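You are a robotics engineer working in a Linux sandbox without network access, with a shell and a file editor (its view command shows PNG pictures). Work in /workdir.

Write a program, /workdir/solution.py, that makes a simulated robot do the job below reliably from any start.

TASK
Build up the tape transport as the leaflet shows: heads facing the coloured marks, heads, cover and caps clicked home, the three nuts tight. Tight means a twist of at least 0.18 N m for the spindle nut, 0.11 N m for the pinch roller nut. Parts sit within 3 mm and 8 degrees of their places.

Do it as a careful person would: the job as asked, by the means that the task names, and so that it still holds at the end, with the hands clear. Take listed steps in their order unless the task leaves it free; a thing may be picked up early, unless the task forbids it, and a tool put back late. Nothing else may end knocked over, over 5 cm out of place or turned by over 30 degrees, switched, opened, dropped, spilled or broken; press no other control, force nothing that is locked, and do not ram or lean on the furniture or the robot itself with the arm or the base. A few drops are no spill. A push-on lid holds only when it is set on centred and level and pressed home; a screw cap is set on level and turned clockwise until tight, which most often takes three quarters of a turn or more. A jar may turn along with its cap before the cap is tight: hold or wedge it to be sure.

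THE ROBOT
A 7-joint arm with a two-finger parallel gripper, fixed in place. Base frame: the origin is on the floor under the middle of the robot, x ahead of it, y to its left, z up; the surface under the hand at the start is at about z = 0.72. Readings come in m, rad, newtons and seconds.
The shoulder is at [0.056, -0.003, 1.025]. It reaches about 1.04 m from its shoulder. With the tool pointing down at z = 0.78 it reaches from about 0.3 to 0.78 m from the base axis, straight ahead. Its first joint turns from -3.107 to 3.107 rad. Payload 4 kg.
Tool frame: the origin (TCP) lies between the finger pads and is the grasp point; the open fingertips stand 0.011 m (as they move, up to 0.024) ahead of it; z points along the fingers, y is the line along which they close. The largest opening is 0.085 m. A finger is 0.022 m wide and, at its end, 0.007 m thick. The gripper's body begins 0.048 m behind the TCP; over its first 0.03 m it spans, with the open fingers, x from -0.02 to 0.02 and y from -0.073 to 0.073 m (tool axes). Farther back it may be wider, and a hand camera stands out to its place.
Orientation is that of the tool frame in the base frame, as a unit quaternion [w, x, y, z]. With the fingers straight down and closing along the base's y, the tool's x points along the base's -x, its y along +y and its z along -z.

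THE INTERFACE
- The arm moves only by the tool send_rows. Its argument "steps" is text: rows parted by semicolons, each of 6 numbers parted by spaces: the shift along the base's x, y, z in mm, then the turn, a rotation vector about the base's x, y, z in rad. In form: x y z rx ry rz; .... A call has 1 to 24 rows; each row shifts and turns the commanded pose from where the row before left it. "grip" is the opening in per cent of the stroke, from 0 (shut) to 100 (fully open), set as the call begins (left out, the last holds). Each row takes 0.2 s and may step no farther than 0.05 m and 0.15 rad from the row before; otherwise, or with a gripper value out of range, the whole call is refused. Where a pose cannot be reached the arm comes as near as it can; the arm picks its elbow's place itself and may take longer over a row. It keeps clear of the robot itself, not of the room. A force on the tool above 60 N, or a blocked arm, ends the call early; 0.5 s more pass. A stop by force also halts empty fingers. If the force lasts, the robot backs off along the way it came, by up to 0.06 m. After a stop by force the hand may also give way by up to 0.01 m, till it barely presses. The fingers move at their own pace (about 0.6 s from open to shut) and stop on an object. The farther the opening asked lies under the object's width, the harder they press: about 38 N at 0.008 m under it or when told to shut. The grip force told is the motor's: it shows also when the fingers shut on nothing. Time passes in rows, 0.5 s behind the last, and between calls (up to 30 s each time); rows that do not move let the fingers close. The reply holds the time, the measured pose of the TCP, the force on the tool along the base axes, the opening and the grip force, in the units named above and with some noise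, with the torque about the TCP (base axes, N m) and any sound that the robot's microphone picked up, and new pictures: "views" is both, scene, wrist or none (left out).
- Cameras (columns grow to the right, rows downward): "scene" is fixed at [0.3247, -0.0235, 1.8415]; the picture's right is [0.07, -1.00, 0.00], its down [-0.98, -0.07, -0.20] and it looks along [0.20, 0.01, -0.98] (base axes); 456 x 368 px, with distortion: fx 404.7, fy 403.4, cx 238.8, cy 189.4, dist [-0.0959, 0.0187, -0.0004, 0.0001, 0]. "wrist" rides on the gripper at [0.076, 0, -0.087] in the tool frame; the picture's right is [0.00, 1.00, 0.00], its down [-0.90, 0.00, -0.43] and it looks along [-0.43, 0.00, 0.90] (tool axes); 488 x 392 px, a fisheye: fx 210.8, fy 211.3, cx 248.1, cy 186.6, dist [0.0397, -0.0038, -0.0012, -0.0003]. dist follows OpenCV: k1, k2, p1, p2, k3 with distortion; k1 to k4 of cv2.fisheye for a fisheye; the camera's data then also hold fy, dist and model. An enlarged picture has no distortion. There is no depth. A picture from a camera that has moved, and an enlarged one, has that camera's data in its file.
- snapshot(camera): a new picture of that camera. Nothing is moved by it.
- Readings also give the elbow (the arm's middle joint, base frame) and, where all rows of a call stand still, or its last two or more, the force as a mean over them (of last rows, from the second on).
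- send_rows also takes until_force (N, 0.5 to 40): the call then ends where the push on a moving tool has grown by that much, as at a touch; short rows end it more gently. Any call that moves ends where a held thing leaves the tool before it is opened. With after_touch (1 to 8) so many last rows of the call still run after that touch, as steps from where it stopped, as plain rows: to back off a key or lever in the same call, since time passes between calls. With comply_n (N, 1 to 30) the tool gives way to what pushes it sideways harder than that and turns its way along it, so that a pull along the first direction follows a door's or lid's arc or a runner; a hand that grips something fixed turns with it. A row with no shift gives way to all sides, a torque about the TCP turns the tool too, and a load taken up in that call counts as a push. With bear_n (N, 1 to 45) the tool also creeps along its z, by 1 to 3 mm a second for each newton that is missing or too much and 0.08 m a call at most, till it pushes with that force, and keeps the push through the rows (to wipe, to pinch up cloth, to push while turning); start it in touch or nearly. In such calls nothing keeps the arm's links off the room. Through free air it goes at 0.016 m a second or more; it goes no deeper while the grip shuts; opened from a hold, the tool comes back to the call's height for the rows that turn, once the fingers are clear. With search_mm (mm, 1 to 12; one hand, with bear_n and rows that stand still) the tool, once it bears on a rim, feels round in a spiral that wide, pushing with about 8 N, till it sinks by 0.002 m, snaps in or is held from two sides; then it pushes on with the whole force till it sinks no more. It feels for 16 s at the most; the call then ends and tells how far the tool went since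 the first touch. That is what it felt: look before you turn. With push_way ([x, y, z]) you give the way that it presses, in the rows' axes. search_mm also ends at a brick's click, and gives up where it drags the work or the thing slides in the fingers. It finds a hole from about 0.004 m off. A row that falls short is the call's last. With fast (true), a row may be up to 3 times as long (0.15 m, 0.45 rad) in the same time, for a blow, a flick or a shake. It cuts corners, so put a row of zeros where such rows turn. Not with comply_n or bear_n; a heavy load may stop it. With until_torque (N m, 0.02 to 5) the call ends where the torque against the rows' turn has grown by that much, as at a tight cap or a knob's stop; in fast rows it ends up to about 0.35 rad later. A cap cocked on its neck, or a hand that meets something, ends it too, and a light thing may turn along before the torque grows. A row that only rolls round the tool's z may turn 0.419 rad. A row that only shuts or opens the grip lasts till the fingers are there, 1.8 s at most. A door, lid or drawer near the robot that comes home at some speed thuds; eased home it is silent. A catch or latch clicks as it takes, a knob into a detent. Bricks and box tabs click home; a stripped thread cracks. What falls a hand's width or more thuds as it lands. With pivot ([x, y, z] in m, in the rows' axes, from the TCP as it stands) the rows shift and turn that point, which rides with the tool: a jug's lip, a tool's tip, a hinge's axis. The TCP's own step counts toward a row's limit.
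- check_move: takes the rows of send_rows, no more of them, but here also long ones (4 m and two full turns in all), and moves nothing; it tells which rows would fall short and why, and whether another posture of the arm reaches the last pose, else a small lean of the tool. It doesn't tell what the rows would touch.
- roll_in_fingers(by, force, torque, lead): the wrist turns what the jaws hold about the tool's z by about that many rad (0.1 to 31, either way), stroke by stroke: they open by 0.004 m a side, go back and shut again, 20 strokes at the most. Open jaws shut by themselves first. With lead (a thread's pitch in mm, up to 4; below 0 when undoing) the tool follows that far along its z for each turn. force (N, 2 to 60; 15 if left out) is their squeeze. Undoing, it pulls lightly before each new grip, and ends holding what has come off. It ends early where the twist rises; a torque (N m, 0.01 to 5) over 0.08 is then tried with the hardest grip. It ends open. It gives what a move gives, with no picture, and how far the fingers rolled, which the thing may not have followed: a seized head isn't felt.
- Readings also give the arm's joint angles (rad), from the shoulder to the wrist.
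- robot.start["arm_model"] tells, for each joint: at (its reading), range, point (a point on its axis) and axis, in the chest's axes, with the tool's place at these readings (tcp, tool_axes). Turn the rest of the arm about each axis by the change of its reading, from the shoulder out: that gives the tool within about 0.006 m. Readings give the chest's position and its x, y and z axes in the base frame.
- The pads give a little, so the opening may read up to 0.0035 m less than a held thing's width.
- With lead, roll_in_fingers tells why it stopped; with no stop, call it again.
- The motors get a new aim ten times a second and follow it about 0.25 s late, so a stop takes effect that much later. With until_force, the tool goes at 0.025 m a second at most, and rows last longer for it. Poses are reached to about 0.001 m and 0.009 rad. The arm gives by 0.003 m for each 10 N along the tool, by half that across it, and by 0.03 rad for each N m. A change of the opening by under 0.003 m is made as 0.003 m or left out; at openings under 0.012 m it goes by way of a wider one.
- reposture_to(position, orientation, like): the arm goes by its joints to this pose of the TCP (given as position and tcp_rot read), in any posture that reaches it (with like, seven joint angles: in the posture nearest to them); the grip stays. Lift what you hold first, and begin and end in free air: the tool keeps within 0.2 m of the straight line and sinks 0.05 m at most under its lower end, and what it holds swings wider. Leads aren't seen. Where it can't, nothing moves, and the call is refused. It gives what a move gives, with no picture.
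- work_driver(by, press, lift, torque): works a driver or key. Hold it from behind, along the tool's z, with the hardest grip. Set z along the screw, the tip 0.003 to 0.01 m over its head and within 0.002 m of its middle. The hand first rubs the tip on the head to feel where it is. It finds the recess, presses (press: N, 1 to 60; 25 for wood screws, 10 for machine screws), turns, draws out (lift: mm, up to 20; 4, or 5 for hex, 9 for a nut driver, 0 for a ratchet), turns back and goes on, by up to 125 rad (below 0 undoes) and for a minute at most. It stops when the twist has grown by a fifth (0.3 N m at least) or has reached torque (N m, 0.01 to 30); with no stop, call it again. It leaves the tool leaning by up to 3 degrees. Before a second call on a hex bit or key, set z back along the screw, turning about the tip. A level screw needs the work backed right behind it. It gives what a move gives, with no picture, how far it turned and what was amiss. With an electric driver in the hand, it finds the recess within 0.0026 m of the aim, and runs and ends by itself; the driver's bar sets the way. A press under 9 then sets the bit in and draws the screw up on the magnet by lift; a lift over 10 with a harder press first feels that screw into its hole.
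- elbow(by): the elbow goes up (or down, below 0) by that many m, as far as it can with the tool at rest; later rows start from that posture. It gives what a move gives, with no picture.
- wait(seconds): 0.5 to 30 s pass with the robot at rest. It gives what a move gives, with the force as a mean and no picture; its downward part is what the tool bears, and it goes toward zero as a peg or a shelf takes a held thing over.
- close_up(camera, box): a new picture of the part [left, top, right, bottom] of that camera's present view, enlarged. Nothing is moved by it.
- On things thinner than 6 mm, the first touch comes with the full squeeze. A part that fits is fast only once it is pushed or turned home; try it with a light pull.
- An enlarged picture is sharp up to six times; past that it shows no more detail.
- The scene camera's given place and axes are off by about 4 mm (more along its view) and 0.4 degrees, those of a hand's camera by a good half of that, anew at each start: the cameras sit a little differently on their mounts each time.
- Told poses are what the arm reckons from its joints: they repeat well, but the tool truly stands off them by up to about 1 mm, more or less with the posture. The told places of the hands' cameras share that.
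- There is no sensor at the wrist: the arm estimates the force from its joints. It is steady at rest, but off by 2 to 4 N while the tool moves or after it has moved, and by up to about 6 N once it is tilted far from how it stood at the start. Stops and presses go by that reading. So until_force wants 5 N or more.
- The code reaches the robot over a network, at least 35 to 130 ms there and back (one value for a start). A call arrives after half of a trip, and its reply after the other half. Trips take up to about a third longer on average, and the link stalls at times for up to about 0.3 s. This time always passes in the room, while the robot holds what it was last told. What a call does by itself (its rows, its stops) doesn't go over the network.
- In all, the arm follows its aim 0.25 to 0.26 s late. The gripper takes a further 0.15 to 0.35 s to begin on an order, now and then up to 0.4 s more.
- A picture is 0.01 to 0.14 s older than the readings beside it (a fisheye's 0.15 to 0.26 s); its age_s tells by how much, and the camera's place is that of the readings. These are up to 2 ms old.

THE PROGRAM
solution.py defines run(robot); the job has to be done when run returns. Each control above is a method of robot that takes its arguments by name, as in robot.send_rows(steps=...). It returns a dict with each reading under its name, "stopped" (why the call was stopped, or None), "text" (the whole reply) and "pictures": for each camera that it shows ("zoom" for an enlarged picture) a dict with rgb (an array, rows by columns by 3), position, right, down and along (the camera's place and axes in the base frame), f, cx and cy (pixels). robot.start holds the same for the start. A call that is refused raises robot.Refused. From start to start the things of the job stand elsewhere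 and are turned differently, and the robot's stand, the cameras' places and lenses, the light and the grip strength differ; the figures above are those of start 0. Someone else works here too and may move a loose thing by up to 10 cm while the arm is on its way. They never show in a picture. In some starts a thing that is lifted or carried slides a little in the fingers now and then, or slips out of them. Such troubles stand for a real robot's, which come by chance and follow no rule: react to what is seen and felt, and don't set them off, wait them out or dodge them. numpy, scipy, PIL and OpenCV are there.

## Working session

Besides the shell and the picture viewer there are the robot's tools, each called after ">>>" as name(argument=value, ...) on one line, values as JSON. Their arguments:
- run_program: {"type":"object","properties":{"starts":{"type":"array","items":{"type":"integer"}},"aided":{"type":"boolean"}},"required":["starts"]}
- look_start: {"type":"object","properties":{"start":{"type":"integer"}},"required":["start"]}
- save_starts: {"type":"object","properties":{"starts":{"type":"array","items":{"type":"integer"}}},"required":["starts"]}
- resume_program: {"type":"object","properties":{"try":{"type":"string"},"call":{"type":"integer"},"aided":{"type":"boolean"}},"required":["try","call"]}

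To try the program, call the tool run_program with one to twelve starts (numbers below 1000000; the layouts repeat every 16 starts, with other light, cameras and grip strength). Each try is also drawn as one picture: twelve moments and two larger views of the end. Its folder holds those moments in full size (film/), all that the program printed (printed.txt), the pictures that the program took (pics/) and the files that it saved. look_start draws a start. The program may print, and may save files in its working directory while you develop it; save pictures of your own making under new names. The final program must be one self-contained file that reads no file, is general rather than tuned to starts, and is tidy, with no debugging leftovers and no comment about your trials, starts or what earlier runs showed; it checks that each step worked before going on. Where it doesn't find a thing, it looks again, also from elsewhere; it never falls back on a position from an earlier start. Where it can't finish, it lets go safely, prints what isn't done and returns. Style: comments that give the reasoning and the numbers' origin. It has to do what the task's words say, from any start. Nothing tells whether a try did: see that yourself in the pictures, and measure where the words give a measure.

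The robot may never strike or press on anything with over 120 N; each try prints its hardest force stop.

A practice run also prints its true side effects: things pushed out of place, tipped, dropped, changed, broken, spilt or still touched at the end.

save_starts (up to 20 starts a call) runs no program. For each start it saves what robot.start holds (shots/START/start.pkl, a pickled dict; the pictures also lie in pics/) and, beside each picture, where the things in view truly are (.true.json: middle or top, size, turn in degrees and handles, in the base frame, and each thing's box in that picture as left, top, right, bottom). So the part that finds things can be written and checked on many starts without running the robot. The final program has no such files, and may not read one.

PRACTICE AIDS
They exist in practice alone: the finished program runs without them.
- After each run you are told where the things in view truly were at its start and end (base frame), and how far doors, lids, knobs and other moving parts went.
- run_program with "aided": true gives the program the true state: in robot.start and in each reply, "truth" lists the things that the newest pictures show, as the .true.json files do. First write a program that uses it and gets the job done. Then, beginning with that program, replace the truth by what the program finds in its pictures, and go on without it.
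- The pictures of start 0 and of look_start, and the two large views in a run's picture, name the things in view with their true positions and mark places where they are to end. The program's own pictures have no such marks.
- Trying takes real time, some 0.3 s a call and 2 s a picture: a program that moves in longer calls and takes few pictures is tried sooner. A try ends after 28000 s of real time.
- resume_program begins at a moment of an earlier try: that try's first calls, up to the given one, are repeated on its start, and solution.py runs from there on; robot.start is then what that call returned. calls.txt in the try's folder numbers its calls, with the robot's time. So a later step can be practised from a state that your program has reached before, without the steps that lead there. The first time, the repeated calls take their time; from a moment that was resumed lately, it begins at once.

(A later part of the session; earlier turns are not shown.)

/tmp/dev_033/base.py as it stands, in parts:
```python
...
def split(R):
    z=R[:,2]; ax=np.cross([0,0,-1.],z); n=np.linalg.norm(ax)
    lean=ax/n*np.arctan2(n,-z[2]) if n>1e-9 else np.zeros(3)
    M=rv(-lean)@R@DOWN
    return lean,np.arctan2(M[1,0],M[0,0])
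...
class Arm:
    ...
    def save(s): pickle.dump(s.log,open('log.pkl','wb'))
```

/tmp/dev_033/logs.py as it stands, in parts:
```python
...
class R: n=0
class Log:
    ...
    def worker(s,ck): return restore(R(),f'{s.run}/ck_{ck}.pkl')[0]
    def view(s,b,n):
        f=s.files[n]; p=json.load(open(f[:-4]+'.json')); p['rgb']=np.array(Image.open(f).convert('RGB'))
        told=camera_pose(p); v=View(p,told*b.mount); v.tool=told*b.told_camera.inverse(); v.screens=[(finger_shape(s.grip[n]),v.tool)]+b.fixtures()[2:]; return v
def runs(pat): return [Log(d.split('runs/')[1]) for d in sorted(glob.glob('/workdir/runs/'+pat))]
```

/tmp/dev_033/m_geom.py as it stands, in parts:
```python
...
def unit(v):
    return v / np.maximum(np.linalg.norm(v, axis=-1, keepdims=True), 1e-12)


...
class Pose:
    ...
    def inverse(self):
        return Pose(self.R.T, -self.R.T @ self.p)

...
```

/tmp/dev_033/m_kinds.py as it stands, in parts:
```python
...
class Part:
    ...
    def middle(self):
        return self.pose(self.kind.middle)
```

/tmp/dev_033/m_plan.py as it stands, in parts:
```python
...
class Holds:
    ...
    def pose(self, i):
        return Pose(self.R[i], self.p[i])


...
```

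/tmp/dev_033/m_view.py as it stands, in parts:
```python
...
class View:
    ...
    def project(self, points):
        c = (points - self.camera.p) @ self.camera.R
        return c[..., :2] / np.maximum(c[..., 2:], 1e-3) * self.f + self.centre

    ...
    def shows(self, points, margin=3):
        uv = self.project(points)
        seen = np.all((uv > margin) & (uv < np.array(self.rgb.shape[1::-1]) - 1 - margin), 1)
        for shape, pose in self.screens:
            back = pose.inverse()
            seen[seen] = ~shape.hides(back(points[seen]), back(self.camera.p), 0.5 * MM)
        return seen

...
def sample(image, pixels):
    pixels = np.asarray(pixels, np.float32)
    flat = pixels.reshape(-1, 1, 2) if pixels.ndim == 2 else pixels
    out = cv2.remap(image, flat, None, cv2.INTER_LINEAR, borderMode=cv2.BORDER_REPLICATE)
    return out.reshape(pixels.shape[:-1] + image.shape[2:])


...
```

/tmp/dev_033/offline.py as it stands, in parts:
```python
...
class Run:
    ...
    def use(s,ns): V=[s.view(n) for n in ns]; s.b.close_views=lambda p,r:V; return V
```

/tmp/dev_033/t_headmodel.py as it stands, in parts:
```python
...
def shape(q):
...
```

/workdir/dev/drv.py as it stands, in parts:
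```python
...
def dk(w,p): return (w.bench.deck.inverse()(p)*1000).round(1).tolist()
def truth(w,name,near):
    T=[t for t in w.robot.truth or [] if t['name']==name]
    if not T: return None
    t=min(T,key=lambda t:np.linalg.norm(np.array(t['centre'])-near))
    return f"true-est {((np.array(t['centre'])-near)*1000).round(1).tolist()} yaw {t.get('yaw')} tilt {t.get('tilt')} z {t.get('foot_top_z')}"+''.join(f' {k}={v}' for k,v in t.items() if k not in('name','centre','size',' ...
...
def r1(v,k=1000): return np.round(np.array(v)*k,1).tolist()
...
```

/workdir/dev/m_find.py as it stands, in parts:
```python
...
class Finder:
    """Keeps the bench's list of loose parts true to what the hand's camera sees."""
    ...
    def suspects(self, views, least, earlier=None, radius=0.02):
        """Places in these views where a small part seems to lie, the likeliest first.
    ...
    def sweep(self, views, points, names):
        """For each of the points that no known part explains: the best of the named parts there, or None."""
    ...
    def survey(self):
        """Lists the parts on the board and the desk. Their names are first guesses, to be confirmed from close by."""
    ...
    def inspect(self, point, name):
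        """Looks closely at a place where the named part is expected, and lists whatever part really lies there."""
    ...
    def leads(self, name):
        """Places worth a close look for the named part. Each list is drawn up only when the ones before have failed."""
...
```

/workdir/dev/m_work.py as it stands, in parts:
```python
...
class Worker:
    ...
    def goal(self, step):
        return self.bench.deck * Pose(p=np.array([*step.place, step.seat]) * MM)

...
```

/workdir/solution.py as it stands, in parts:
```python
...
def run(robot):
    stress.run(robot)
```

```bash
cd /workdir/dev; cat > t_reinsp.py <<'E'
"""re-runs logged inspections with the present finder"""
from logs import *
import resource
def fix(w):
    w.finder.__dict__.setdefault('first_views',{}); w.finder.__dict__.setdefault('lost',None); w.missed=[]
def one(L,I):
    w=L.worker(I['ck']); fix(w); b=w.bench
    first=[J for J in L.inspects if J['ck']==I['ck']][0] is I
    V=[L.view(b,n) for n in I['ups']]
    for v in V: v.screens+=[(p.kind.shape,p.pose) for p in b.parts if p.fitted]
    b.close_views=lambda p,r:V
    at=b.deck(I['at']); t0=time.process_time()
    p=w.finder.inspect(at,I['name']); t=I['truth']
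    d=np.linalg.norm(t['off'][:2])*1000 if t else 999
    err=np.linalg.norm((at+t['off']-p.middle)[:2])*1000 if p and t else None
    good=d<20
    ok=(p is not None and p.name==I['name'] and err<4.5) if good else (p is None or p.name!=I['name'])
    return f"{'ok ' if ok else 'BAD'} {L.run} n{I['n']} {I['name']} first={first} at {r1(I['at'])} d={d:.0f} tilt={t and t['tilt']} old={I['res']} new={p and (p.name,round(float(p.score),2),p.pose.R[2].round(1).tolist())} err={err and round(err,1)} cpu={time.process_time()-t0:.1f}"
if __name__=='__main__':
    for s in sys.argv[2:]:
        L=Log(sys.argv[1]+'_start'+s.split(':')[0]); only=[int(x) for x in s.split(':')[1:]]
        for I in L.inspects:
            if only and I['n'] not in only: continue
            print(one(L,I),flush=True)
    print('rss',resource.getrusage(0).ru_maxrss//1000)
E
python - <<'E'
from logs import *
print([(L.run[4:],len(L.inspects)) for L in runs('035_start*')])
E
timeout 500 python t_reinsp.py 035 11:564 10:290 8:278
```

```text
[('start0', 59), ('start1', 95), ('start10', 40), ('start11', 79), ('start2', 82), ('start3', 15), ('start4', 77), ('start5', 43), ('start6', 36), ('start7', 33), ('start8', 64), ('start9', 80)]
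ok  035_start11 n564 guide roller first=False at [39.5, 228.0, -33.3] d=137 tilt=0.0 old=('guide roller', 0.59) new=('reel table', 0.64, [-0.0, -0.0, 1.0]) err=137.5 cpu=9.4
ok  035_start10 n290 head cover first=False at [30.2, 12.0, 14.3] d=1 tilt=0.0 old=None new=('head cover', 0.61, [-0.0, -0.0, 1.0]) err=1.3 cpu=2.8
ok  035_start8 n278 play head first=False at [122.0, -64.0, -30.0] d=3 tilt=90.0 old=None new=('play head', 0.62, [1.0, -0.1, -0.0]) err=0.9 cpu=8.9
rss 165
```

```bash
cd /workdir/dev; (OMP_NUM_THREADS=1 nohup python t_reinsp.py 035 0 1 2 3 4 5 > /tmp/reinsp_a.txt 2>&1 &) ; cat > t_surv.py <<'E'
from logs import *
import resource
for s in sys.argv[2:]:
    L=Log(sys.argv[1]+'_start'+s); w=L.worker(L.inspects[0]['ck']); b=w.bench; old=b.parts; b.parts=[]; f=w.finder=Finder(b)
    V=[L.view(b,n) for n in L.over[0]['ups'][:15]]; b.overview=lambda st:V
    t0=time.process_time(); f.survey()
    miss=[(p.name,dk(w,p.middle)) for p in old if not any(q.name==p.name and np.linalg.norm(q.middle-p.middle)<.008 for q in b.parts)]
    extra=[(p.name,dk(w,p.middle),round(p.score,2)) for p in b.parts if not any(q.name==p.name and np.linalg.norm(q.middle-p.middle)<.008 for q in old)]
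    print(L.run,len(old),len(b.parts),'doubt',len(f.doubtful),'miss',miss,'extra',extra,'cpu',round(time.process_time()-t0),'rss',resource.getrusage(0).ru_maxrss//1000,flush=True)
E
OMP_NUM_THREADS=1 timeout 570 python t_surv.py 035 0 1 2 3 4 5 6 7 8 9 10 11
```

```text
035_start0 14 14 doubt 1 miss [] extra [] cpu 48 rss 204
035_start1 15 14 doubt 1 miss [('pinch roller nut', [104.1, -211.2, -25.7])] extra [] cpu 43 rss 213
035_start2 14 14 doubt 0 miss [] extra [] cpu 40 rss 213
035_start3 14 14 doubt 1 miss [] extra [] cpu 44 rss 214
035_start4 14 15 doubt 0 miss [] extra [('pinch roller nut', [124.7, -210.5, -33.4], np.float64(0.45))] cpu 43 rss 215
035_start5 15 15 doubt 0 miss [] extra [] cpu 39 rss 222
035_start6 14 14 doubt 2 miss [] extra [] cpu 42 rss 222
035_start7 14 14 doubt 1 miss [] extra [] cpu 42 rss 222
035_start8 15 14 doubt 1 miss [('spindle nut', [104.9, -213.7, -29.5])] extra [] cpu 41 rss 222
035_start9 14 14 doubt 2 miss [] extra [] cpu 46 rss 222
035_start10 14 14 doubt 1 miss [] extra [] cpu 39 rss 222
035_start11 14 14 doubt 1 miss [] extra [] cpu 42 rss 222
```

```bash
cd /workdir/dev; cat > t_leads.py <<'E'
from logs import *
from t_reinsp import fix
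import resource
def station(b,v):
    c=b.deck.inverse()(v.camera.p)[:2]*1000
    return c
for s in sys.argv[2:]:
    L=Log(sys.argv[1]+'_start'+s); seen=set()
    for O in L.over[1:]:
        if len(O['ups'])<15 or O['k'] in seen: continue
        w=L.worker(O['ck']); fix(w); b=w.bench; f=w.finder
        first=[L.view(b,n) for n in L.over[0]['ups'][:15]]; now=[L.view(b,n) for n in O['ups'][:15]]
        if max(np.linalg.norm(a.camera.p-c.camera.p) for a,c in zip(first,now))>.045: continue
        seen.add(O['k'])
        for v in now: v.screens+=[(p.kind.shape,p.pose) for p in b.parts if p.fitted]
        f.first_views=dict(zip(STATIONS,first)); M=dict(zip(STATIONS,now)); b.overview=lambda st:[M[a] for a in st]
        name=JOB[O['k']].name
        Is=[I for I in L.inspects if I['ck']==O['ck']]
        T=[b.deck(I['at'])+I['truth']['off'] for I in Is if I['truth'] and I['n']>O['ups'][0]]
        drops=[l for l in L.lines if l.startswith('# DROP')]
        dr=[np.array(eval('['+l.split('[')[1]))*MM for l,(n,k) in zip(drops,L.drops) if k==O['k']]
        I0=[I for I in Is if I['res'] and I['res'][0]==name]
        old=b.deck(I0[0]['at']) if I0 else b.deck(np.zeros(3))
        for p in list(b.parts):
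            if np.linalg.norm(p.middle-old)<.012: b.parts.remove(p)
        f.lost=(b.deck(dr[0]) if dr else old),old
        t0=time.process_time(); out=[]
        for i,pt in enumerate(f.leads(name)):
            d=min([np.linalg.norm((pt-t)[:2]) for t in T] or [9])*1000
            out.append((np.round(dk(w,pt)[:2]).astype(int).tolist(),round(d)))
            if d<14 or i>12: break
        print(L.run,O['k'],name,'drop',bool(dr),'truth',sorted({tuple(np.round(np.array(dk(w,t))/5).astype(int)*5) for t in T})[:3] and [np.round(dk(w,t)).tolist() for t in T[:1]],out,'cpu',round(time.process_time()-t0),'rss',resource.getrusage(0).ru_maxrss//1000,flush=True)
E
OMP_NUM_THREADS=1 timeout 570 python t_leads.py 035 0 1 2 3 4 5 6 7 8 9 10 11
```

```text
035_start0 2 play head drop True truth [[138.0, -74.0, -30.0]] [([134, -72], 4)] cpu 3 rss 161
035_start1 2 play head drop True truth [[19.0, 1.0, 11.0]] [([10, 2], 9)] cpu 2 rss 171
035_start1 8 roller cap drop True truth [[-114.0, -206.0, -34.0]] [([-50, 124], 1)] cpu 1 rss 174
035_start2 7 pinch roller nut drop True truth [[-74.0, -70.0, 32.0]] [([-74, -72], 2)] cpu 1 rss 175
035_start2 8 roller cap drop True truth [[-60.0, -300.0, -34.0]] [([-48, 122], 1)] cpu 1 rss 176
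035_start3 1 record head drop True truth [[68.0, -188.0, -30.0]] [([70, -186], 2)] cpu 1 rss 176
035_start4 2 play head drop True truth [[22.0, -38.0, 10.0]] [([22, -38], 0)] cpu 2 rss 176
035_start4 7 pinch roller nut drop True truth [[-74.0, -70.0, 32.0]] [([-74, -72], 2)] cpu 1 rss 177
035_start5 8 roller cap drop True truth [[-186.0, -321.0, -46.0]] [([-70, 2], 1)] cpu 1 rss 177
035_start8 2 play head drop True truth [[120.0, -66.0, -29.0]] [([-54, 22], 195), ([-54, 50], 209), ([140, -65], 20), ([-56, 50], 211), ([-58, 22], 199), ([105, -214], 148), ([-118, 396], 520), ([30, 386], 461), ([-130, -300], 342), ([-178, -208], 330), ([30, -210], 170), ([-173, 209], 402), ([23, -319], 271), ([120, -377], 311)] cpu 4 rss 177
035_start9 2 play head drop True truth [[70.0, -13.0, 11.0]] [([68, -8], 5)] cpu 2 rss 177
035_start9 8 roller cap drop True truth [[-92.0, -203.0, -34.0]] [([-58, 4], 4)] cpu 1 rss 177
035_start9 9 roller cap drop True truth [[-61.0, 2.0, 43.0]] [([-58, 4], 4)] cpu 1 rss 177
035_start10 3 head cover drop True truth [[31.0, 12.0, 13.0]] [([27, 14], 4)] cpu 3 rss 177
035_start11 5 guide roller drop True truth [[-62.0, -173.0, -32.0]] [([-74, -72], 102), ([-76, -393], 58), ([-76, -70], 104), ([-130, -372], 1)] cpu 3 rss 179
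035_start11 11 reel table drop False truth [[53.0, 83.0, 12.0]] [([-46, 118], 104), ([46, 76], 10)] cpu 1 rss 179
```

```bash
cd /workdir/dev; cat > t_l8.py <<'E'
from logs import *
from t_reinsp import fix
L=Log('035_start8'); O=[O for O in L.over[1:] if len(O['ups'])>=15 and O['k']==2][0]
w=L.worker(O['ck']); fix(w); b=w.bench; f=w.finder
first=[L.view(b,n) for n in L.over[0]['ups'][:15]]; now=[L.view(b,n) for n in O['ups'][:15]]
for v in now: v.screens+=[(p.kind.shape,p.pose) for p in b.parts if p.fitted]
b.parts=[p for p in b.parts if p.name!='play head']
print([(p.name,p.fitted) for p in b.parts])
pts=f.suspects(now,0.1,first)
for pt,p in f.sweep(now,pts,['play head']): print(dk(w,pt),p and (dk(w,p.middle),round(p.score,2),p.pose.R[2].round(1)))
T=b.deck(np.array([120,-66,-29])*MM); ims=[]
for v,u in zip(now,first):
    if unit(v.camera.p-T)[2]>.7 and v.shows(T[None]+UP*.01)[0]:
        g=T+np.stack(np.broadcast_arrays(np.arange(-60,60,.5)[:,None],np.arange(-60,60,.5)[None,:],0),-1)*MM
        ims.append(np.vstack([sample(v.rgb,v.project(g)),sample(u.rgb,u.project(g))])); print(dk(w,v.camera.p))
Image.fromarray(np.hstack(ims)).save('/workdir/v/a.png')
E
OMP_NUM_THREADS=1 python t_l8.py; grep -c . /tmp/reinsp_a.txt; grep BAD /tmp/reinsp_a.txt | cut -c1-220
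```

```text
[('head cover', False), ('pinch roller', False), ('guide roller', False), ('guide roller', False), ('reel table', False), ('roller cap', False), ('spindle nut', False), ('pinch roller nut', False), ('roller cap', False), ('reel table', False), ('spindle nut', False), ('spindle nut', False), ('erase head', True), ('record head', True)]
[-56.0, 50.0, 39.7] None
[-58.0, 22.0, 39.7] None
[136.2, -202.0, 289.8]
[-43.1, -202.0, 289.6]
[-41.7, -4.8, 289.9]
[138.6, -3.8, 289.7]
150
```

View /workdir/v/a.png

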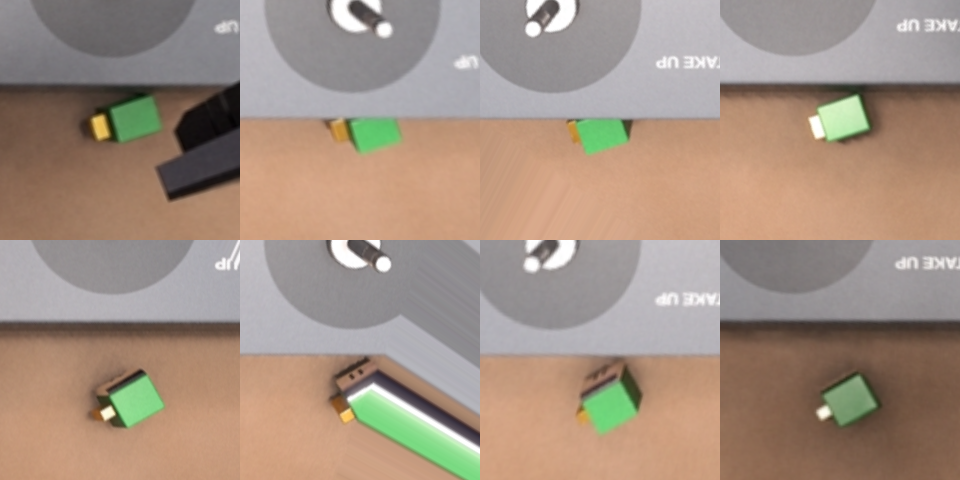

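```bash
cd /workdir/dev; (OMP_NUM_THREADS=1 nohup python t_reinsp.py 035 6 7 8 9 10 11 > /tmp/reinsp_b.txt 2>&1 &); cat offline.py; cat ../runs/034_start208/printed.txt; cat ../runs/034_start211/printed.txt; grep -n "close_up" ../runs/034_start211/calls.txt | awk -F: '{print $2}' | awk '{printf "%s ", $1}' | cut -c1-1500
```

```text
"""rebuilds the bench (deck, mount, white) from the pictures of a built-file run"""
import sys,glob,json,pickle,os,time
from drv import *
from PIL import Image
def picture(f):
    j=json.load(open(f[:-4]+'.json')); j['rgb']=np.array(Image.open(f).convert('RGB')); return j
class Run:
    def __init__(s,run):
        s.dir=d='/workdir/runs/'+run
        calls=[int(l.split()[0]) for l in open(d+'/calls.txt') if l.split()[-1]=='close_up']
        s.files=dict(zip(calls,sorted(glob.glob(d+'/pics/*_zoom.png'),key=lambda x:int(x.split('/')[-1].split('_')[0])))); s.calls=calls
        class R: n=0
        w,_=restore(R(),sorted(glob.glob('/workdir/runs/023_start8/ck_*'))[0].split('runs/')[1]); s.w=w; b=s.b=w.bench; b.parts=[]; b.mount=Pose(); b.deck=None; b.cords=np.zeros((0,3)); w.finder.doubtful=[]
        if os.path.exists(d+'/cal.pkl'): b.deck,b.mount,b.white=pickle.load(open(d+'/cal.pkl','rb')); return
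        for k in range(3):
            v=s.view(calls[k],.085); deck=spot_deck(v,.772)
            if support(DECK,deck,v).mean()>.4: break
        V=[s.view(n,.085) for n in calls[k+1:k+6]]
        deck,b.mount=fit_mount(V,deck,np.array([9,9,8,7,6,5,4,3,2,1.5,1,.7,.5,.5])*MM); b.deck=Pose(swing(deck.z,UP)@deck.R,deck.p)
        plate=deck(np.array([(x,y,0) for x in (-20,-10,0,10) for y in (-20,0,20)])*MM); b.white=np.median(np.vstack([sample(v.rgb,v.project(plate)) for v in V]),0)
        pickle.dump((b.deck,b.mount,b.white),open(d+'/cal.pkl','wb'))
    def view(s,n,opening=.06):
        b=s.b; p=picture(s.files[n]); told=camera_pose(p); v=View(p,told*b.mount); v.tool=told*b.told_camera.inverse(); v.screens=[(finger_shape(opening),v.tool)]+b.fixtures()[2:]; return v
    def use(s,ns): V=[s.view(n) for n in ns]; s.b.close_views=lambda p,r:V; return V
the record head didn't come up; trying again
the hand didn't arrive (stopped in row 4: the held thing left the tool; the commanded pose is now the measured one); trying again
Stopped, as the record head is nowhere in sight. Not done: record head, play head, head cover, pinch roller, guide roller, guide roller, pinch roller nut, roller cap, roller cap, reel table, reel table, spindle nut, spindle nut.
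the reel table isn't where it was; trying again
Stopped, as the reel table is nowhere in sight. Not done: reel table, spindle nut, spindle nut.
3 5 7 9 12 14 16 18 20 22 24 26 28 30 32 34 36 38 40 42 44 46 48 50 52 58 59 65 67 69 72 80 81 91 93 95 97 99 105 106 112 114 116 118 120 128 129 135 137 139 143 153 154 161 163 165 167 169 178 179 186 188 190 192 194 201 202 209 211 213 215 218 224 225 231 233 235 237 239 245 246 251 253 255 257 259 268 269 276 278 288 290 292 294 296 305 306 313 315 317 319 321 327 328 335 337 339 341 343 349 350 355 357 359 361 363 366 368 370 372 374 376 378 380 382 384 386 388 390 392 394 397 399 401 403 405 407 409 411 413 415 417 419 421 423 425 427 429 431 433 435 437 439 441 443 445 447 449 451 453 455 457 459 461 463 465 467 469 471 473 475 477 479 481 483 485 487 489 491 493 495 497 499 501 503 505 507 509 511 513 515 517 519 521 524 526 528 
```

```bash
cd /workdir/dev; cat > t_034.py <<'E'
from offline import *
def test(run,name,truth):
    r=Run(run); b=r.b; w=r.w; f=w.finder=Finder(b)
    first=[r.view(n,.012) for n in r.calls[6:21]]
    b.overview=lambda st:first; f.survey(); print(run,[(p.name,dk(w,p.middle)) for p in b.parts if p.name==name])
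    P=np.array([v.camera.p for v in first])
    for i in range(22,len(r.calls)-14):
        v=r.view(r.calls[i],.012)
        if np.linalg.norm(v.camera.p-P[0])<.01:
            now=[r.view(n,.012) for n in r.calls[i:i+15]]
            if max(np.linalg.norm(a.camera.p-c) for a,c in zip(now,P))<.045: break
    print('second overview at',r.calls[i]); M=dict(zip(STATIONS,now)); b.overview=lambda st:[M[a] for a in st]
    order=[s.name for s in JOB]; k=order.index(name)
    for st in JOB[:k]:
        p=[p for p in b.parts if p.name==st.name and not p.fitted][0]; p.pose=w.goal(st); p.fitted=True
    if name=='reel table':
        p=min([p for p in b.parts if p.name==name],key=lambda p:-np.linalg.norm(p.middle[:2]-truth[:2])); p.pose=w.goal(JOB[k]); p.fitted=True
    p=[p for p in b.parts if p.name==name and not p.fitted][0]; b.parts.remove(p); f.lost=p.middle,p.middle
    for i,pt in enumerate(f.leads(name)):
        print(dk(w,pt),'truth',dk(w,truth))
        if i>4 or np.linalg.norm((pt-truth)[:2])<.015: break
    return r
test('034_start211','reel table',np.array([.87,.309,.73]))
r=Run('034_start208'); V=r.use([173,175,177]); r.w.finder=Finder(r.b)
A=sum(np.eye(3)-np.outer(d,d) for d in [v.camera.R@unit(np.r_[(np.array(v.rgb.shape[1::-1])/2-v.centre)/v.f,1]) for v in V]); c=sum((np.eye(3)-np.outer(d,d))@v.camera.p for v,d in [(v,v.camera.R@unit(np.r_[(np.array(v.rgb.shape[1::-1])/2-v.centre)/v.f,1])) for v in V])
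pt=np.linalg.solve(A,c); p=r.w.finder.inspect(pt,'record head'); print(dk(r.w,pt),p and (p.name,p.score,dk(r.w,p.middle),p.pose.R[2].round(2)))
E
OMP_NUM_THREADS=1 timeout 570 python t_034.py
```

```text
034_start211 [('reel table', [20.3, 291.7, -32.9]), ('reel table', [204.6, 266.4, -31.8])]
second overview at 397
[298.0, 270.0, -42.0] truth [296.3, 269.3, -42.4]
[-15.7, -5.4, 24.7] ('record head', np.float64(0.600182933248608), [-13.4, -8.8, 11.1], array([-1.,  0., -0.]))
```

```bash
while pgrep -f t_reinsp.py >/dev/null; do sleep 5; done; cat /tmp/reinsp_a.txt /tmp/reinsp_b.txt | wc -l; grep -h "BAD\|rss\|Error" /tmp/reinsp_a.txt /tmp/reinsp_b.txt | cut -c1-230
```

```text
Still running in the background as job /tmp/bash_jobs.1000/6f7824bdca95 (pid 9316).
```

```bash
wc -l /tmp/reinsp_?.txt; grep -h "BAD\|rss\|Error" /tmp/reinsp_a.txt /tmp/reinsp_b.txt | cut -c1-230; pgrep -af t_reinsp
```

```text
  372 /tmp/reinsp_a.txt
  299 /tmp/reinsp_b.txt
  671 total
BAD 035_start4 n101 erase head first=False at [-56.5, 52.0, 15.5] d=19 tilt=90.0 old=None new=None err=None cpu=7.6
BAD 035_start4 n834 pinch roller nut first=False at [-56.0, -54.0, 10.0] d=24 tilt=0.0 old=('pinch roller nut', 0.74) new=('pinch roller nut', 0.72, [-0.0, 0.0, 1.0]) err=0.4 cpu=4.3
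rss 186
BAD 035_start10 n711 reel table first=False at [18.0, 0.0, 27.0] d=1 tilt=90.0 old=('reel table', 0.51) new=('reel table', 0.5, [-0.7, 0.7, 0.0]) err=5.5 cpu=4.3
```

```bash
cd /workdir; pkill -f t_reinsp.py; cat solution.py; rm -rf /tmp/dev_036; cp -r dev /tmp/dev_036; df -h /workdir | tail -1
```

```text
import sys; sys.path.insert(0,'/workdir/dev')
import stress
def run(robot):
    stress.run(robot)
/dev/vda        252G  9.4G   72G  12% /
```

>>> run_program(starts=[12,13,14,15,16,17,24,26,27,36], aided=true)

```text
start 12: the program ran to its end; ended at 2039 s after 1175 calls; force stops 0; side effects: none; picture: runs/036_start12/film.png
truly, at the start (base frame, m): reel table middle [0.64, 0.358, 0.74], turned 143.0 degrees; guide roller middle [0.603, -0.07, 0.74], turned -90.0 degrees; reel table middle [0.669, 0.527, 0.738], turned -175.0 degrees; guide roller middle [0.73, -0.191, 0.74], turned -39.0 degrees; pinch roller middle [0.629, -0.15, 0.74], turned 111.0 degrees; erase head middle [0.76, -0.018, 0.741], turned 97.0 degrees; record head middle [0.465, -0.236, 0.741], turned -87.0 degrees; play head middle [0.795, -0.131, 0.731], turned -2.0 degrees; head cover middle [0.779, 0.426, 0.744], turned 161.0 degrees; spindle nut middle [0.55, 0.378, 0.738], turned -5.0 degrees; roller cap middle [0.335, -0.135, 0.726], turned 30.0 degrees; spindle nut middle [0.44, 0.491, 0.732], turned 44.0 degrees; roller cap middle [0.44, -0.17, 0.726], turned 110.0 degrees; pinch roller nut middle [0.378, -0.084, 0.727], turned 174.0 degrees; tape transport middle [0.573, 0.14, 0.767], turned -90.0 degrees; brown work board middle [0.613, 0.14, 0.731], turned -90.0 degrees
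truly, at the end (base frame, m): reel table middle [0.625, 0.222, 0.784], turned 124.0 degrees; guide roller middle [0.537, 0.014, 0.784], turned -49.0 degrees; reel table middle [0.625, 0.058, 0.784], turned -122.0 degrees; guide roller middle [0.523, 0.264, 0.784], turned 18.0 degrees; pinch roller middle [0.499, 0.07, 0.784], turned -80.0 degrees; head cover middle [0.517, 0.162, 0.795], turned -90.0 degrees; spindle nut middle [0.625, 0.058, 0.806], turned 113.0 degrees; roller cap middle [0.523, 0.264, 0.798], turned 99.0 degrees; spindle nut middle [0.625, 0.222, 0.806], turned 60.0 degrees; roller cap middle [0.537, 0.014, 0.798], turned -165.0 degrees; pinch roller nut middle [0.499, 0.07, 0.805], turned -173.0 degrees; tape transport middle [0.573, 0.14, 0.767], turned -90.0 degrees; brown work board middle [0.613, 0.14, 0.731], turned -90.0 degrees; red synthesiser plug middle [0.491, -0.264, 0.727], turned -90.0 degrees; tape transport leaflet middle [0.886, 0.14, 0.853], turned -90.0 degrees; red synthesiser lead middle [0.63, -0.285, 0.723]
FAILED 6 the guide roller is nowhere in sight

start 13: the program ran to its end; ended at 2114 s after 1195 calls; force stops 0; side effects: none; picture: runs/036_start13/film.png
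truly, at the start (base frame, m): reel table middle [0.612, 0.446, 0.74], turned 3.0 degrees; guide roller middle [0.481, -0.183, 0.74], turned 62.0 degrees; reel table middle [0.596, 0.562, 0.74], turned 20.0 degrees; guide roller middle [0.783, -0.118, 0.734], turned 124.0 degrees; pinch roller middle [0.574, -0.178, 0.74], turned 16.0 degrees; erase head middle [0.717, 0.105, 0.741], turned 79.0 degrees; record head middle [0.654, -0.172, 0.741], turned 133.0 degrees; play head middle [0.726, 0.0, 0.741], turned -77.0 degrees; head cover middle [0.731, 0.43, 0.746], turned -111.0 degrees; spindle nut middle [0.551, 0.391, 0.738], turned -151.0 degrees; roller cap middle [0.455, -0.041, 0.738], turned -61.0 degrees; spindle nut middle [0.47, 0.499, 0.738], turned 22.0 degrees; roller cap middle [0.459, -0.119, 0.738], turned -163.0 degrees; pinch roller nut middle [0.499, -0.049, 0.738], turned 144.0 degrees; tape transport middle [0.573, 0.19, 0.767], turned -90.0 degrees; brown work board middle [0.613, 0.19, 0.731], turned -90.0 degrees
truly, at the end (base frame, m): reel table middle [0.626, 0.272, 0.784], turned -9.0 degrees; guide roller middle [0.538, 0.065, 0.784], turned -110.0 degrees; reel table middle [0.625, 0.109, 0.784], turned -67.0 degrees; guide roller middle [0.524, 0.314, 0.784], turned -71.0 degrees; pinch roller middle [0.5, 0.12, 0.784], turned 85.0 degrees; head cover middle [0.518, 0.212, 0.795], turned -90.0 degrees; spindle nut middle [0.626, 0.272, 0.806], turned -178.0 degrees; roller cap middle [0.537, 0.064, 0.798], turned -48.0 degrees; spindle nut middle [0.625, 0.108, 0.806], turned -10.0 degrees; roller cap middle [0.524, 0.314, 0.798], turned -118.0 degrees; pinch roller nut middle [0.499, 0.12, 0.805], turned 144.0 degrees; tape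 transport middle [0.574, 0.19, 0.767], turned -90.0 degrees; brown work board middle [0.613, 0.19, 0.731], turned -90.0 degrees; red synthesiser plug middle [0.491, -0.214, 0.727], turned -90.0 degrees; tape transport leaflet middle [0.886, 0.19, 0.853], turned -90.0 degrees; red synthesiser lead middle [0.63, -0.235, 0.723]
FAILED 5 the guide roller couldn't be fitted

start 14: the program ran to its end; ended at 1316 s after 742 calls; force stops 0; side effects: none; picture: runs/036_start14/film.png
truly, at the start (base frame, m): reel table middle [0.613, 0.468, 0.74], turned -90.0 degrees; guide roller middle [0.599, -0.15, 0.734], turned -60.0 degrees; reel table middle [0.626, 0.596, 0.74], turned 115.0 degrees; guide roller middle [0.541, -0.15, 0.734], turned -27.0 degrees; pinch roller middle [0.655, -0.153, 0.735], turned -125.0 degrees; erase head middle [0.75, -0.009, 0.741], turned -140.0 degrees; record head middle [0.748, -0.089, 0.741], turned -103.0 degrees; play head middle [0.659, -0.006, 0.741], turned 7.0 degrees; head cover middle [0.714, 0.487, 0.746], turned 136.0 degrees; spindle nut middle [0.547, 0.498, 0.738], turned -39.0 degrees; roller cap middle [0.481, -0.114, 0.738], turned -6.0 degrees; spindle nut middle [0.56, 0.559, 0.738], turned -89.0 degrees; roller cap middle [0.462, 0.042, 0.738], turned 87.0 degrees; pinch roller nut middle [0.56, 0.028, 0.738], turned -77.0 degrees; tape transport middle [0.573, 0.24, 0.767], turned -90.0 degrees; brown work board middle [0.613, 0.24, 0.731], turned -90.0 degrees
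truly, at the end (base frame, m): reel table middle [0.626, 0.158, 0.784], turned -137.0 degrees; guide roller middle [0.537, 0.114, 0.784], turned -95.0 degrees; reel table middle [0.625, 0.322, 0.784], turned 101.0 degrees; guide roller middle [0.524, 0.364, 0.784], turned -16.0 degrees; pinch roller middle [0.499, 0.17, 0.784], turned -76.0 degrees; head cover middle [0.517, 0.262, 0.795], turned -90.0 degrees; spindle nut middle [0.625, 0.322, 0.806], turned -52.0 degrees; roller cap middle [0.523, 0.364, 0.798], turned 71.0 degrees; spindle nut middle [0.625, 0.158, 0.806], turned -170.0 degrees; roller cap middle [0.537, 0.114, 0.798], turned 72.0 degrees; pinch roller nut middle [0.499, 0.17, 0.805], turned -119.0 degrees; tape transport middle [0.573, 0.24, 0.767], turned -90.0 degrees; brown work board middle [0.613, 0.24, 0.731], turned -90.0 degrees; tape transport leaflet middle [0.886, 0.24, 0.853], turned -90.0 degrees; red synthesiser plug middle [0.491, -0.164, 0.727], turned -90.0 degrees

start 15: the program ran to its end; ended at 1695 s after 988 calls; force stops 0; side effects: none; picture: runs/036_start15/film.png
truly, at the start (base frame, m): reel table middle [0.663, 0.368, 0.74], turned -90.0 degrees; guide roller middle [0.646, -0.117, 0.74], turned -93.0 degrees; reel table middle [0.648, 0.471, 0.74], turned 46.0 degrees; guide roller middle [0.668, -0.206, 0.74], turned -135.0 degrees; pinch roller middle [0.786, -0.147, 0.74], turned -59.0 degrees; erase head middle [0.711, -0.051, 0.741], turned -24.0 degrees; record head middle [0.557, -0.249, 0.736], turned -90.0 degrees; play head middle [0.768, -0.044, 0.741], turned 97.0 degrees; head cover middle [0.839, 0.433, 0.743], turned 8.0 degrees; spindle nut middle [0.515, 0.384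, 0.738], turned -134.0 degrees; roller cap middle [0.489, -0.18, 0.726], turned 58.0 degrees; spindle nut middle [0.492, 0.493, 0.733], turned -131.0 degrees; roller cap middle [0.507, -0.102, 0.738], turned -58.0 degrees; pinch roller nut middle [0.608, -0.184, 0.738], turned -53.0 degrees; tape transport middle [0.623, 0.14, 0.767], turned -90.0 degrees; red synthesiser plug middle [0.541, -0.266, 0.727], turned -90.0 degrees
truly, at the end (base frame, m): reel table middle [0.675, 0.221, 0.784], turned -88.0 degrees; guide roller middle [0.587, 0.013, 0.784], turned -14.0 degrees; reel table middle [0.675, 0.058, 0.784], turned 17.0 degrees; guide roller middle [0.573, 0.263, 0.784], turned -92.0 degrees; pinch roller middle [0.549, 0.069, 0.784], turned 0.0 degrees; erase head middle [0.64, 0.139, 0.784], turned -75.0 degrees; head cover middle [0.567, 0.162, 0.795], turned -90.0 degrees; spindle nut middle [0.675, 0.222, 0.806], turned -153.0 degrees; roller cap middle [0.573, 0.264, 0.798], turned -19.0 degrees; spindle nut middle [0.675, 0.058, 0.806], turned -84.0 degrees; roller cap middle [0.587, 0.014, 0.798], turned -36.0 degrees; pinch roller nut middle [0.549, 0.07, 0.805], turned -33.0 degrees; tape transport middle [0.623, 0.14, 0.767], turned -90.0 degrees; brown work board middle [0.663, 0.14, 0.731], turned -90.0 degrees; red synthesiser plug middle [0.541, -0.266, 0.727], turned -90.0 degrees; tape transport leaflet middle [0.936, 0.14, 0.853], turned -90.0 degrees
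FAILED 0 the erase head couldn't be fitted

start 16: the program ran to its end; ended at 1275 s after 768 calls; force stops 0; side effects: none; picture: runs/036_start16/film.png
truly, at the start (base frame, m): reel table middle [0.648, 0.327, 0.74], turned 32.0 degrees; guide roller middle [0.678, -0.303, 0.74], turned -179.0 degrees; reel table middle [0.596, 0.435, 0.736], turned -166.0 degrees; guide roller middle [0.816, -0.245, 0.74], turned -67.0 degrees; pinch roller middle [0.646, -0.252, 0.74], turned -8.0 degrees; erase head middle [0.67, -0.162, 0.741], turned -79.0 degrees; record head middle [0.498, -0.351, 0.729], turned -98.0 degrees; play head middle [0.809, -0.046, 0.741], turned -101.0 degrees; head cover middle [0.742, 0.409, 0.745], turned -109.0 degrees; spindle nut middle [0.543, 0.248, 0.738], turned 127.0 degrees; roller cap middle [0.505, -0.151, 0.738], turned 51.0 degrees; spindle nut middle [0.422, 0.38, 0.727], turned -29.0 degrees; roller cap middle [0.43, -0.213, 0.726], turned 91.0 degrees; pinch roller nut middle [0.53, -0.311, 0.738], turned 88.0 degrees; red synthesiser plug middle [0.541, -0.364, 0.727], turned -90.0 degrees; red synthesiser plug middle [0.541, -0.406, 0.727], turned -90.0 degrees
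truly, at the end (base frame, m): reel table middle [0.675, 0.122, 0.784], turned -32.0 degrees; guide roller middle [0.573, 0.164, 0.784], turned -150.0 degrees; reel table middle [0.675, -0.042, 0.784], turned 85.0 degrees; guide roller middle [0.587, -0.086, 0.784], turned -69.0 degrees; pinch roller middle [0.549, -0.03, 0.784], turned 138.0 degrees; head cover middle [0.567, 0.062, 0.795], turned -90.0 degrees; spindle nut middle [0.675, -0.042, 0.806], turned 95.0 degrees; roller cap middle [0.587, -0.086, 0.798], turned 9.0 degrees; spindle nut middle [0.675, 0.122, 0.806], turned -157.0 degrees; roller cap middle [0.573, 0.164, 0.798], turned 133.0 degrees; pinch roller nut middle [0.549, -0.03, 0.805], turned 112.0 degrees; tape transport middle [0.623, 0.04, 0.767], turned -90.0 degrees; brown work board middle [0.663, 0.04, 0.731], turned -90.0 degrees; red synthesiser plug middle [0.541, -0.363, 0.727], turned -88.0 degrees; red synthesiser lead middle [0.68, -0.384, 0.723]; tape transport leaflet middle [0.936, 0.04, 0.853], turned -90.0 degrees

start 17: the program ran to its end; ended at 2061 s after 1142 calls; force stops 0; side effects: none; picture: runs/036_start17/film.png
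truly, at the start (base frame, m): reel table middle [0.734, 0.038, 0.74], turned 130.0 degrees; guide roller middle [0.603, -0.37, 0.74], turned -90.0 degrees; reel table middle [0.59, 0.108, 0.74], turned -48.0 degrees; guide roller middle [0.491, -0.55, 0.741], turned 60.0 degrees; pinch roller middle [0.765, -0.549, 0.736], turned 13.0 degrees; erase head middle [0.644, -0.359, 0.741], turned -166.0 degrees; record head middle [0.578, -0.549, 0.736], turned -90.0 degrees; play head middle [0.732, -0.364, 0.741], turned -155.0 degrees; head cover middle [0.73, 0.156, 0.746], turned -9.0 degrees; spindle nut middle [0.445, 0.08, 0.734], turned 74.0 degrees; roller cap middle [0.457, -0.367, 0.738], turned 7.0 degrees; spindle nut middle [0.482, 0.175, 0.738], turned -160.0 degrees; roller cap middle [0.529, -0.405, 0.738], turned -110.0 degrees; pinch roller nut middle [0.482, -0.493, 0.738], turned 106.0 degrees; tape transport middle [0.573, -0.16, 0.767], turned -90.0 degrees; brown work board middle [0.613, -0.16, 0.731], turned -90.0 degrees
truly, at the end (base frame, m): reel table middle [0.626, -0.078, 0.784], turned 89.0 degrees; guide roller middle [0.537, -0.287, 0.784], turned -77.0 degrees; reel table middle [0.625, -0.243, 0.784], turned -73.0 degrees; guide roller middle [0.523, -0.036, 0.784], turned 111.0 degrees; pinch roller middle [0.499, -0.231, 0.784], turned -130.0 degrees; head cover middle [0.517, -0.138, 0.795], turned -90.0 degrees; spindle nut middle [0.625, -0.242, 0.806], turned -20.0 degrees; roller cap middle [0.51, -0.315, 0.78], turned 15.0 degrees; spindle nut middle [0.625, -0.078, 0.806], turned 173.0 degrees; roller cap middle [0.523, -0.036, 0.798], turned -76.0 degrees; pinch roller nut middle [0.494, -0.332, 0.738], turned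 128.0 degrees; tape transport middle [0.573, -0.16, 0.767], turned -90.0 degrees; brown work board middle [0.613, -0.16, 0.731], turned -90.0 degrees; tape transport leaflet middle [0.886, -0.16, 0.853], turned -90.0 degrees
FAILED 7 the pinch roller nut is nowhere in sight
FAILED 9 the roller cap is nowhere in sight

start 24: the program ran to its end; ended at 1542 s after 884 calls; force stops 0; side effects: none; picture: runs/036_start24/film.png
truly, at the start (base frame, m): reel table middle [0.604, 0.425, 0.739], turned 58.0 degrees; guide roller middle [0.603, -0.17, 0.74], turned -90.0 degrees; reel table middle [0.456, 0.436, 0.735], turned -140.0 degrees; guide roller middle [0.596, -0.279, 0.74], turned 10.0 degrees; pinch roller middle [0.693, -0.337, 0.74], turned -127.0 degrees; erase head middle [0.643, -0.162, 0.741], turned -162.0 degrees; record head middle [0.748, -0.292, 0.741], turned -82.0 degrees; play head middle [0.714, -0.024, 0.741], turned -128.0 degrees; head cover middle [0.709, 0.379, 0.746], turned -78.0 degrees; spindle nut middle [0.401, 0.248, 0.727], turned 14.0 degrees; roller cap middle [0.396, -0.168, 0.726], turned -160.0 degrees; spindle nut middle [0.586, 0.25, 0.738], turned 175.0 degrees; roller cap middle [0.528, -0.281, 0.738], turned -34.0 degrees; pinch roller nut middle [0.444, -0.26, 0.732], turned -160.0 degrees; tape transport middle [0.573, 0.04, 0.767], turned -90.0 degrees; brown work board middle [0.613, 0.04, 0.731], turned -90.0 degrees
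truly, at the end (base frame, m): reel table middle [0.625, 0.122, 0.784], turned -138.0 degrees; guide roller middle [0.536, -0.086, 0.784], turned -13.0 degrees; reel table middle [0.625, -0.042, 0.784], turned 150.0 degrees; guide roller middle [0.523, 0.164, 0.784], turned 68.0 degrees; pinch roller middle [0.499, -0.03, 0.784], turned 144.0 degrees; head cover middle [0.517, 0.062, 0.795], turned -90.0 degrees; spindle nut middle [0.625, -0.042, 0.806], turned -15.0 degrees; roller cap middle [0.537, -0.086, 0.798], turned 178.0 degrees; spindle nut middle [0.625, 0.122, 0.806], turned 146.0 degrees; roller cap middle [0.523, 0.164, 0.798], turned 4.0 degrees; pinch roller nut middle [0.499, -0.03, 0.805], turned -108.0 degrees; tape transport middle [0.573, 0.04, 0.767], turned -90.0 degrees; brown work board middle [0.613, 0.04, 0.731], turned -90.0 degrees; red synthesiser plug middle [0.491, -0.364, 0.727], turned -90.0 degrees; tape transport leaflet middle [0.886, 0.04, 0.853], turned -90.0 degrees; red synthesiser lead middle [0.63, -0.385, 0.723]

start 26: the program ran to its end; ended at 1625 s after 883 calls; force stops 0; side effects: none; picture: runs/036_start26/film.png
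truly, at the start (base frame, m): reel table middle [0.613, 0.468, 0.74], turned -90.0 degrees; guide roller middle [0.667, -0.153, 0.732], turned -146.0 degrees; reel table middle [0.606, 0.631, 0.736], turned -39.0 degrees; guide roller middle [0.796, -0.111, 0.732], turned -93.0 degrees; pinch roller middle [0.552, -0.148, 0.738], turned -100.0 degrees; erase head middle [0.717, 0.217, 0.741], turned -12.0 degrees; record head middle [0.625, -0.096, 0.741], turned -147.0 degrees; play head middle [0.74, 0.056, 0.741], turned -47.0 degrees; head cover middle [0.718, 0.491, 0.746], turned -87.0 degrees; spindle nut middle [0.445, 0.461, 0.734], turned -78.0 degrees; roller cap middle [0.47, -0.034, 0.738], turned -75.0 degrees; spindle nut middle [0.49, 0.578, 0.738], turned -173.0 degrees; roller cap middle [0.44, -0.106, 0.726], turned -113.0 degrees; pinch roller nut middle [0.524, 0.004, 0.738], turned 55.0 degrees; red synthesiser plug middle [0.491, -0.164, 0.727], turned -90.0 degrees; red synthesiser plug middle [0.491, -0.206, 0.727], turned -90.0 degrees
truly, at the end (base frame, m): reel table middle [0.625, 0.322, 0.784], turned -98.0 degrees; guide roller middle [0.523, 0.364, 0.784], turned -18.0 degrees; reel table middle [0.625, 0.158, 0.784], turned 37.0 degrees; guide roller middle [0.537, 0.114, 0.784], turned -115.0 degrees; pinch roller middle [0.499, 0.17, 0.784], turned 18.0 degrees; head cover middle [0.517, 0.262, 0.795], turned -90.0 degrees; spindle nut middle [0.625, 0.158, 0.806], turned 120.0 degrees; roller cap middle [0.523, 0.364, 0.798], turned -90.0 degrees; spindle nut middle [0.625, 0.322, 0.806], turned 117.0 degrees; roller cap middle [0.537, 0.114, 0.798], turned -82.0 degrees; pinch roller nut middle [0.499, 0.17, 0.805],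 turned 72.0 degrees; tape transport middle [0.573, 0.24, 0.767], turned -90.0 degrees; brown work board middle [0.613, 0.24, 0.731], turned -90.0 degrees; tape transport leaflet middle [0.886, 0.24, 0.853], turned -90.0 degrees; red synthesiser plug middle [0.491, -0.164, 0.727], turned -90.0 degrees; red synthesiser lead middle [0.629, -0.185, 0.723]

start 27: the program ran to its end; ended at 1709 s after 927 calls; force stops 0; side effects: none; picture: runs/036_start27/film.png
truly, at the start (base frame, m): reel table middle [0.613, 0.268, 0.74], turned -90.0 degrees; guide roller middle [0.497, -0.353, 0.736], turned 167.0 degrees; reel table middle [0.594, 0.436, 0.736], turned 175.0 degrees; guide roller middle [0.443, -0.332, 0.734], turned 133.0 degrees; pinch roller middle [0.591, -0.304, 0.74], turned 125.0 degrees; erase head middle [0.621, -0.185, 0.741], turned 72.0 degrees; record head middle [0.732, -0.307, 0.741], turned -70.0 degrees; play head middle [0.74, -0.175, 0.741], turned -20.0 degrees; head cover middle [0.717, 0.327, 0.746], turned 106.0 degrees; spindle nut middle [0.441, 0.279, 0.733], turned 11.0 degrees; roller cap middle [0.476, -0.177, 0.738], turned -118.0 degrees; spindle nut middle [0.554, 0.352, 0.738], turned 153.0 degrees; roller cap middle [0.424, -0.255, 0.726], turned 180.0 degrees; pinch roller nut middle [0.554, -0.18, 0.738], turned -1.0 degrees
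truly, at the end (base frame, m): reel table middle [0.625, 0.122, 0.784], turned 73.0 degrees; guide roller middle [0.523, 0.164, 0.784], turned 139.0 degrees; reel table middle [0.625, -0.042, 0.784], turned 83.0 degrees; guide roller middle [0.537, -0.086, 0.784], turned -130.0 degrees; pinch roller middle [0.499, -0.03, 0.784], turned -126.0 degrees; head cover middle [0.517, 0.062, 0.795], turned -90.0 degrees; spindle nut middle [0.625, -0.042, 0.806], turned 38.0 degrees; roller cap middle [0.523, 0.164, 0.798], turned -84.0 degrees; spindle nut middle [0.625, 0.122, 0.806], turned 133.0 degrees; roller cap middle [0.537, -0.086, 0.798], turned -171.0 degrees; pinch roller nut middle [0.499, -0.03, 0.805], turned 74.0 degrees; tape transport middle [0.573, 0.04, 0.767], turned -90.0 degrees; brown work board middle [0.613, 0.04, 0.731], turned -90.0 degrees; red synthesiser plug middle [0.494, -0.365, 0.727], turned -89.0 degrees; tape transport leaflet middle [0.886, 0.04, 0.853], turned -90.0 degrees; red synthesiser lead middle [0.633, -0.384, 0.723]

start 36: the program ran to its end; ended at 1970 s after 1161 calls; force stops 0; side effects: none; picture: runs/036_start36/film.png
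truly, at the start (base frame, m): reel table middle [0.766, 0.466, 0.74], turned 150.0 degrees; guide roller middle [0.603, -0.02, 0.74], turned -90.0 degrees; reel table middle [0.706, 0.564, 0.74], turned -92.0 degrees; guide roller middle [0.749, -0.153, 0.74], turned -72.0 degrees; pinch roller middle [0.616, -0.202, 0.736], turned -151.0 degrees; erase head middle [0.731, 0.064, 0.741], turned -53.0 degrees; record head middle [0.524, -0.178, 0.741], turned -74.0 degrees; play head middle [0.71, 0.164, 0.741], turned 82.0 degrees; head cover middle [0.643, 0.434, 0.746], turned 40.0 degrees; spindle nut middle [0.551, 0.432, 0.738], turned 119.0 degrees; roller cap middle [0.422, -0.07, 0.726], turned 85.0 degrees; spindle nut middle [0.482, 0.542, 0.738], turned 83.0 degrees; roller cap middle [0.484, -0.015, 0.738], turned 89.0 degrees; pinch roller nut middle [0.557, -0.084, 0.738], turned -172.0 degrees; red synthesiser plug middle [0.491, -0.214, 0.727], turned -90.0 degrees; red synthesiser plug middle [0.491, -0.256, 0.727], turned -90.0 degrees
truly, at the end (base frame, m): reel table middle [0.625, 0.272, 0.784], turned 53.0 degrees; guide roller middle [0.537, 0.064, 0.784], turned -78.0 degrees; reel table middle [0.625, 0.108, 0.784], turned -163.0 degrees; guide roller middle [0.523, 0.314, 0.784], turned -39.0 degrees; pinch roller middle [0.499, 0.12, 0.784], turned -161.0 degrees; erase head middle [0.517, 0.242, 0.787], turned -89.0 degrees; record head middle [0.517, 0.212, 0.788], turned -89.0 degrees; play head middle [0.516, 0.181, 0.788], turned -90.0 degrees; head cover middle [0.627, 0.41, 0.746], turned -4.0 degrees; spindle nut middle [0.625, 0.272, 0.806], turned 113.0 degrees; roller cap middle [0.537, 0.064, 0.798], turned 117.0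 degrees; spindle nut middle [0.625, 0.108, 0.806], turned 45.0 degrees; roller cap middle [0.523, 0.314, 0.798], turned -29.0 degrees; pinch roller nut middle [0.499, 0.12, 0.805], turned 148.0 degrees; tape transport middle [0.573, 0.19, 0.767], turned -90.0 degrees; brown work board middle [0.613, 0.19, 0.731], turned -90.0 degrees
FAILED 3 the head cover is nowhere in sight
```

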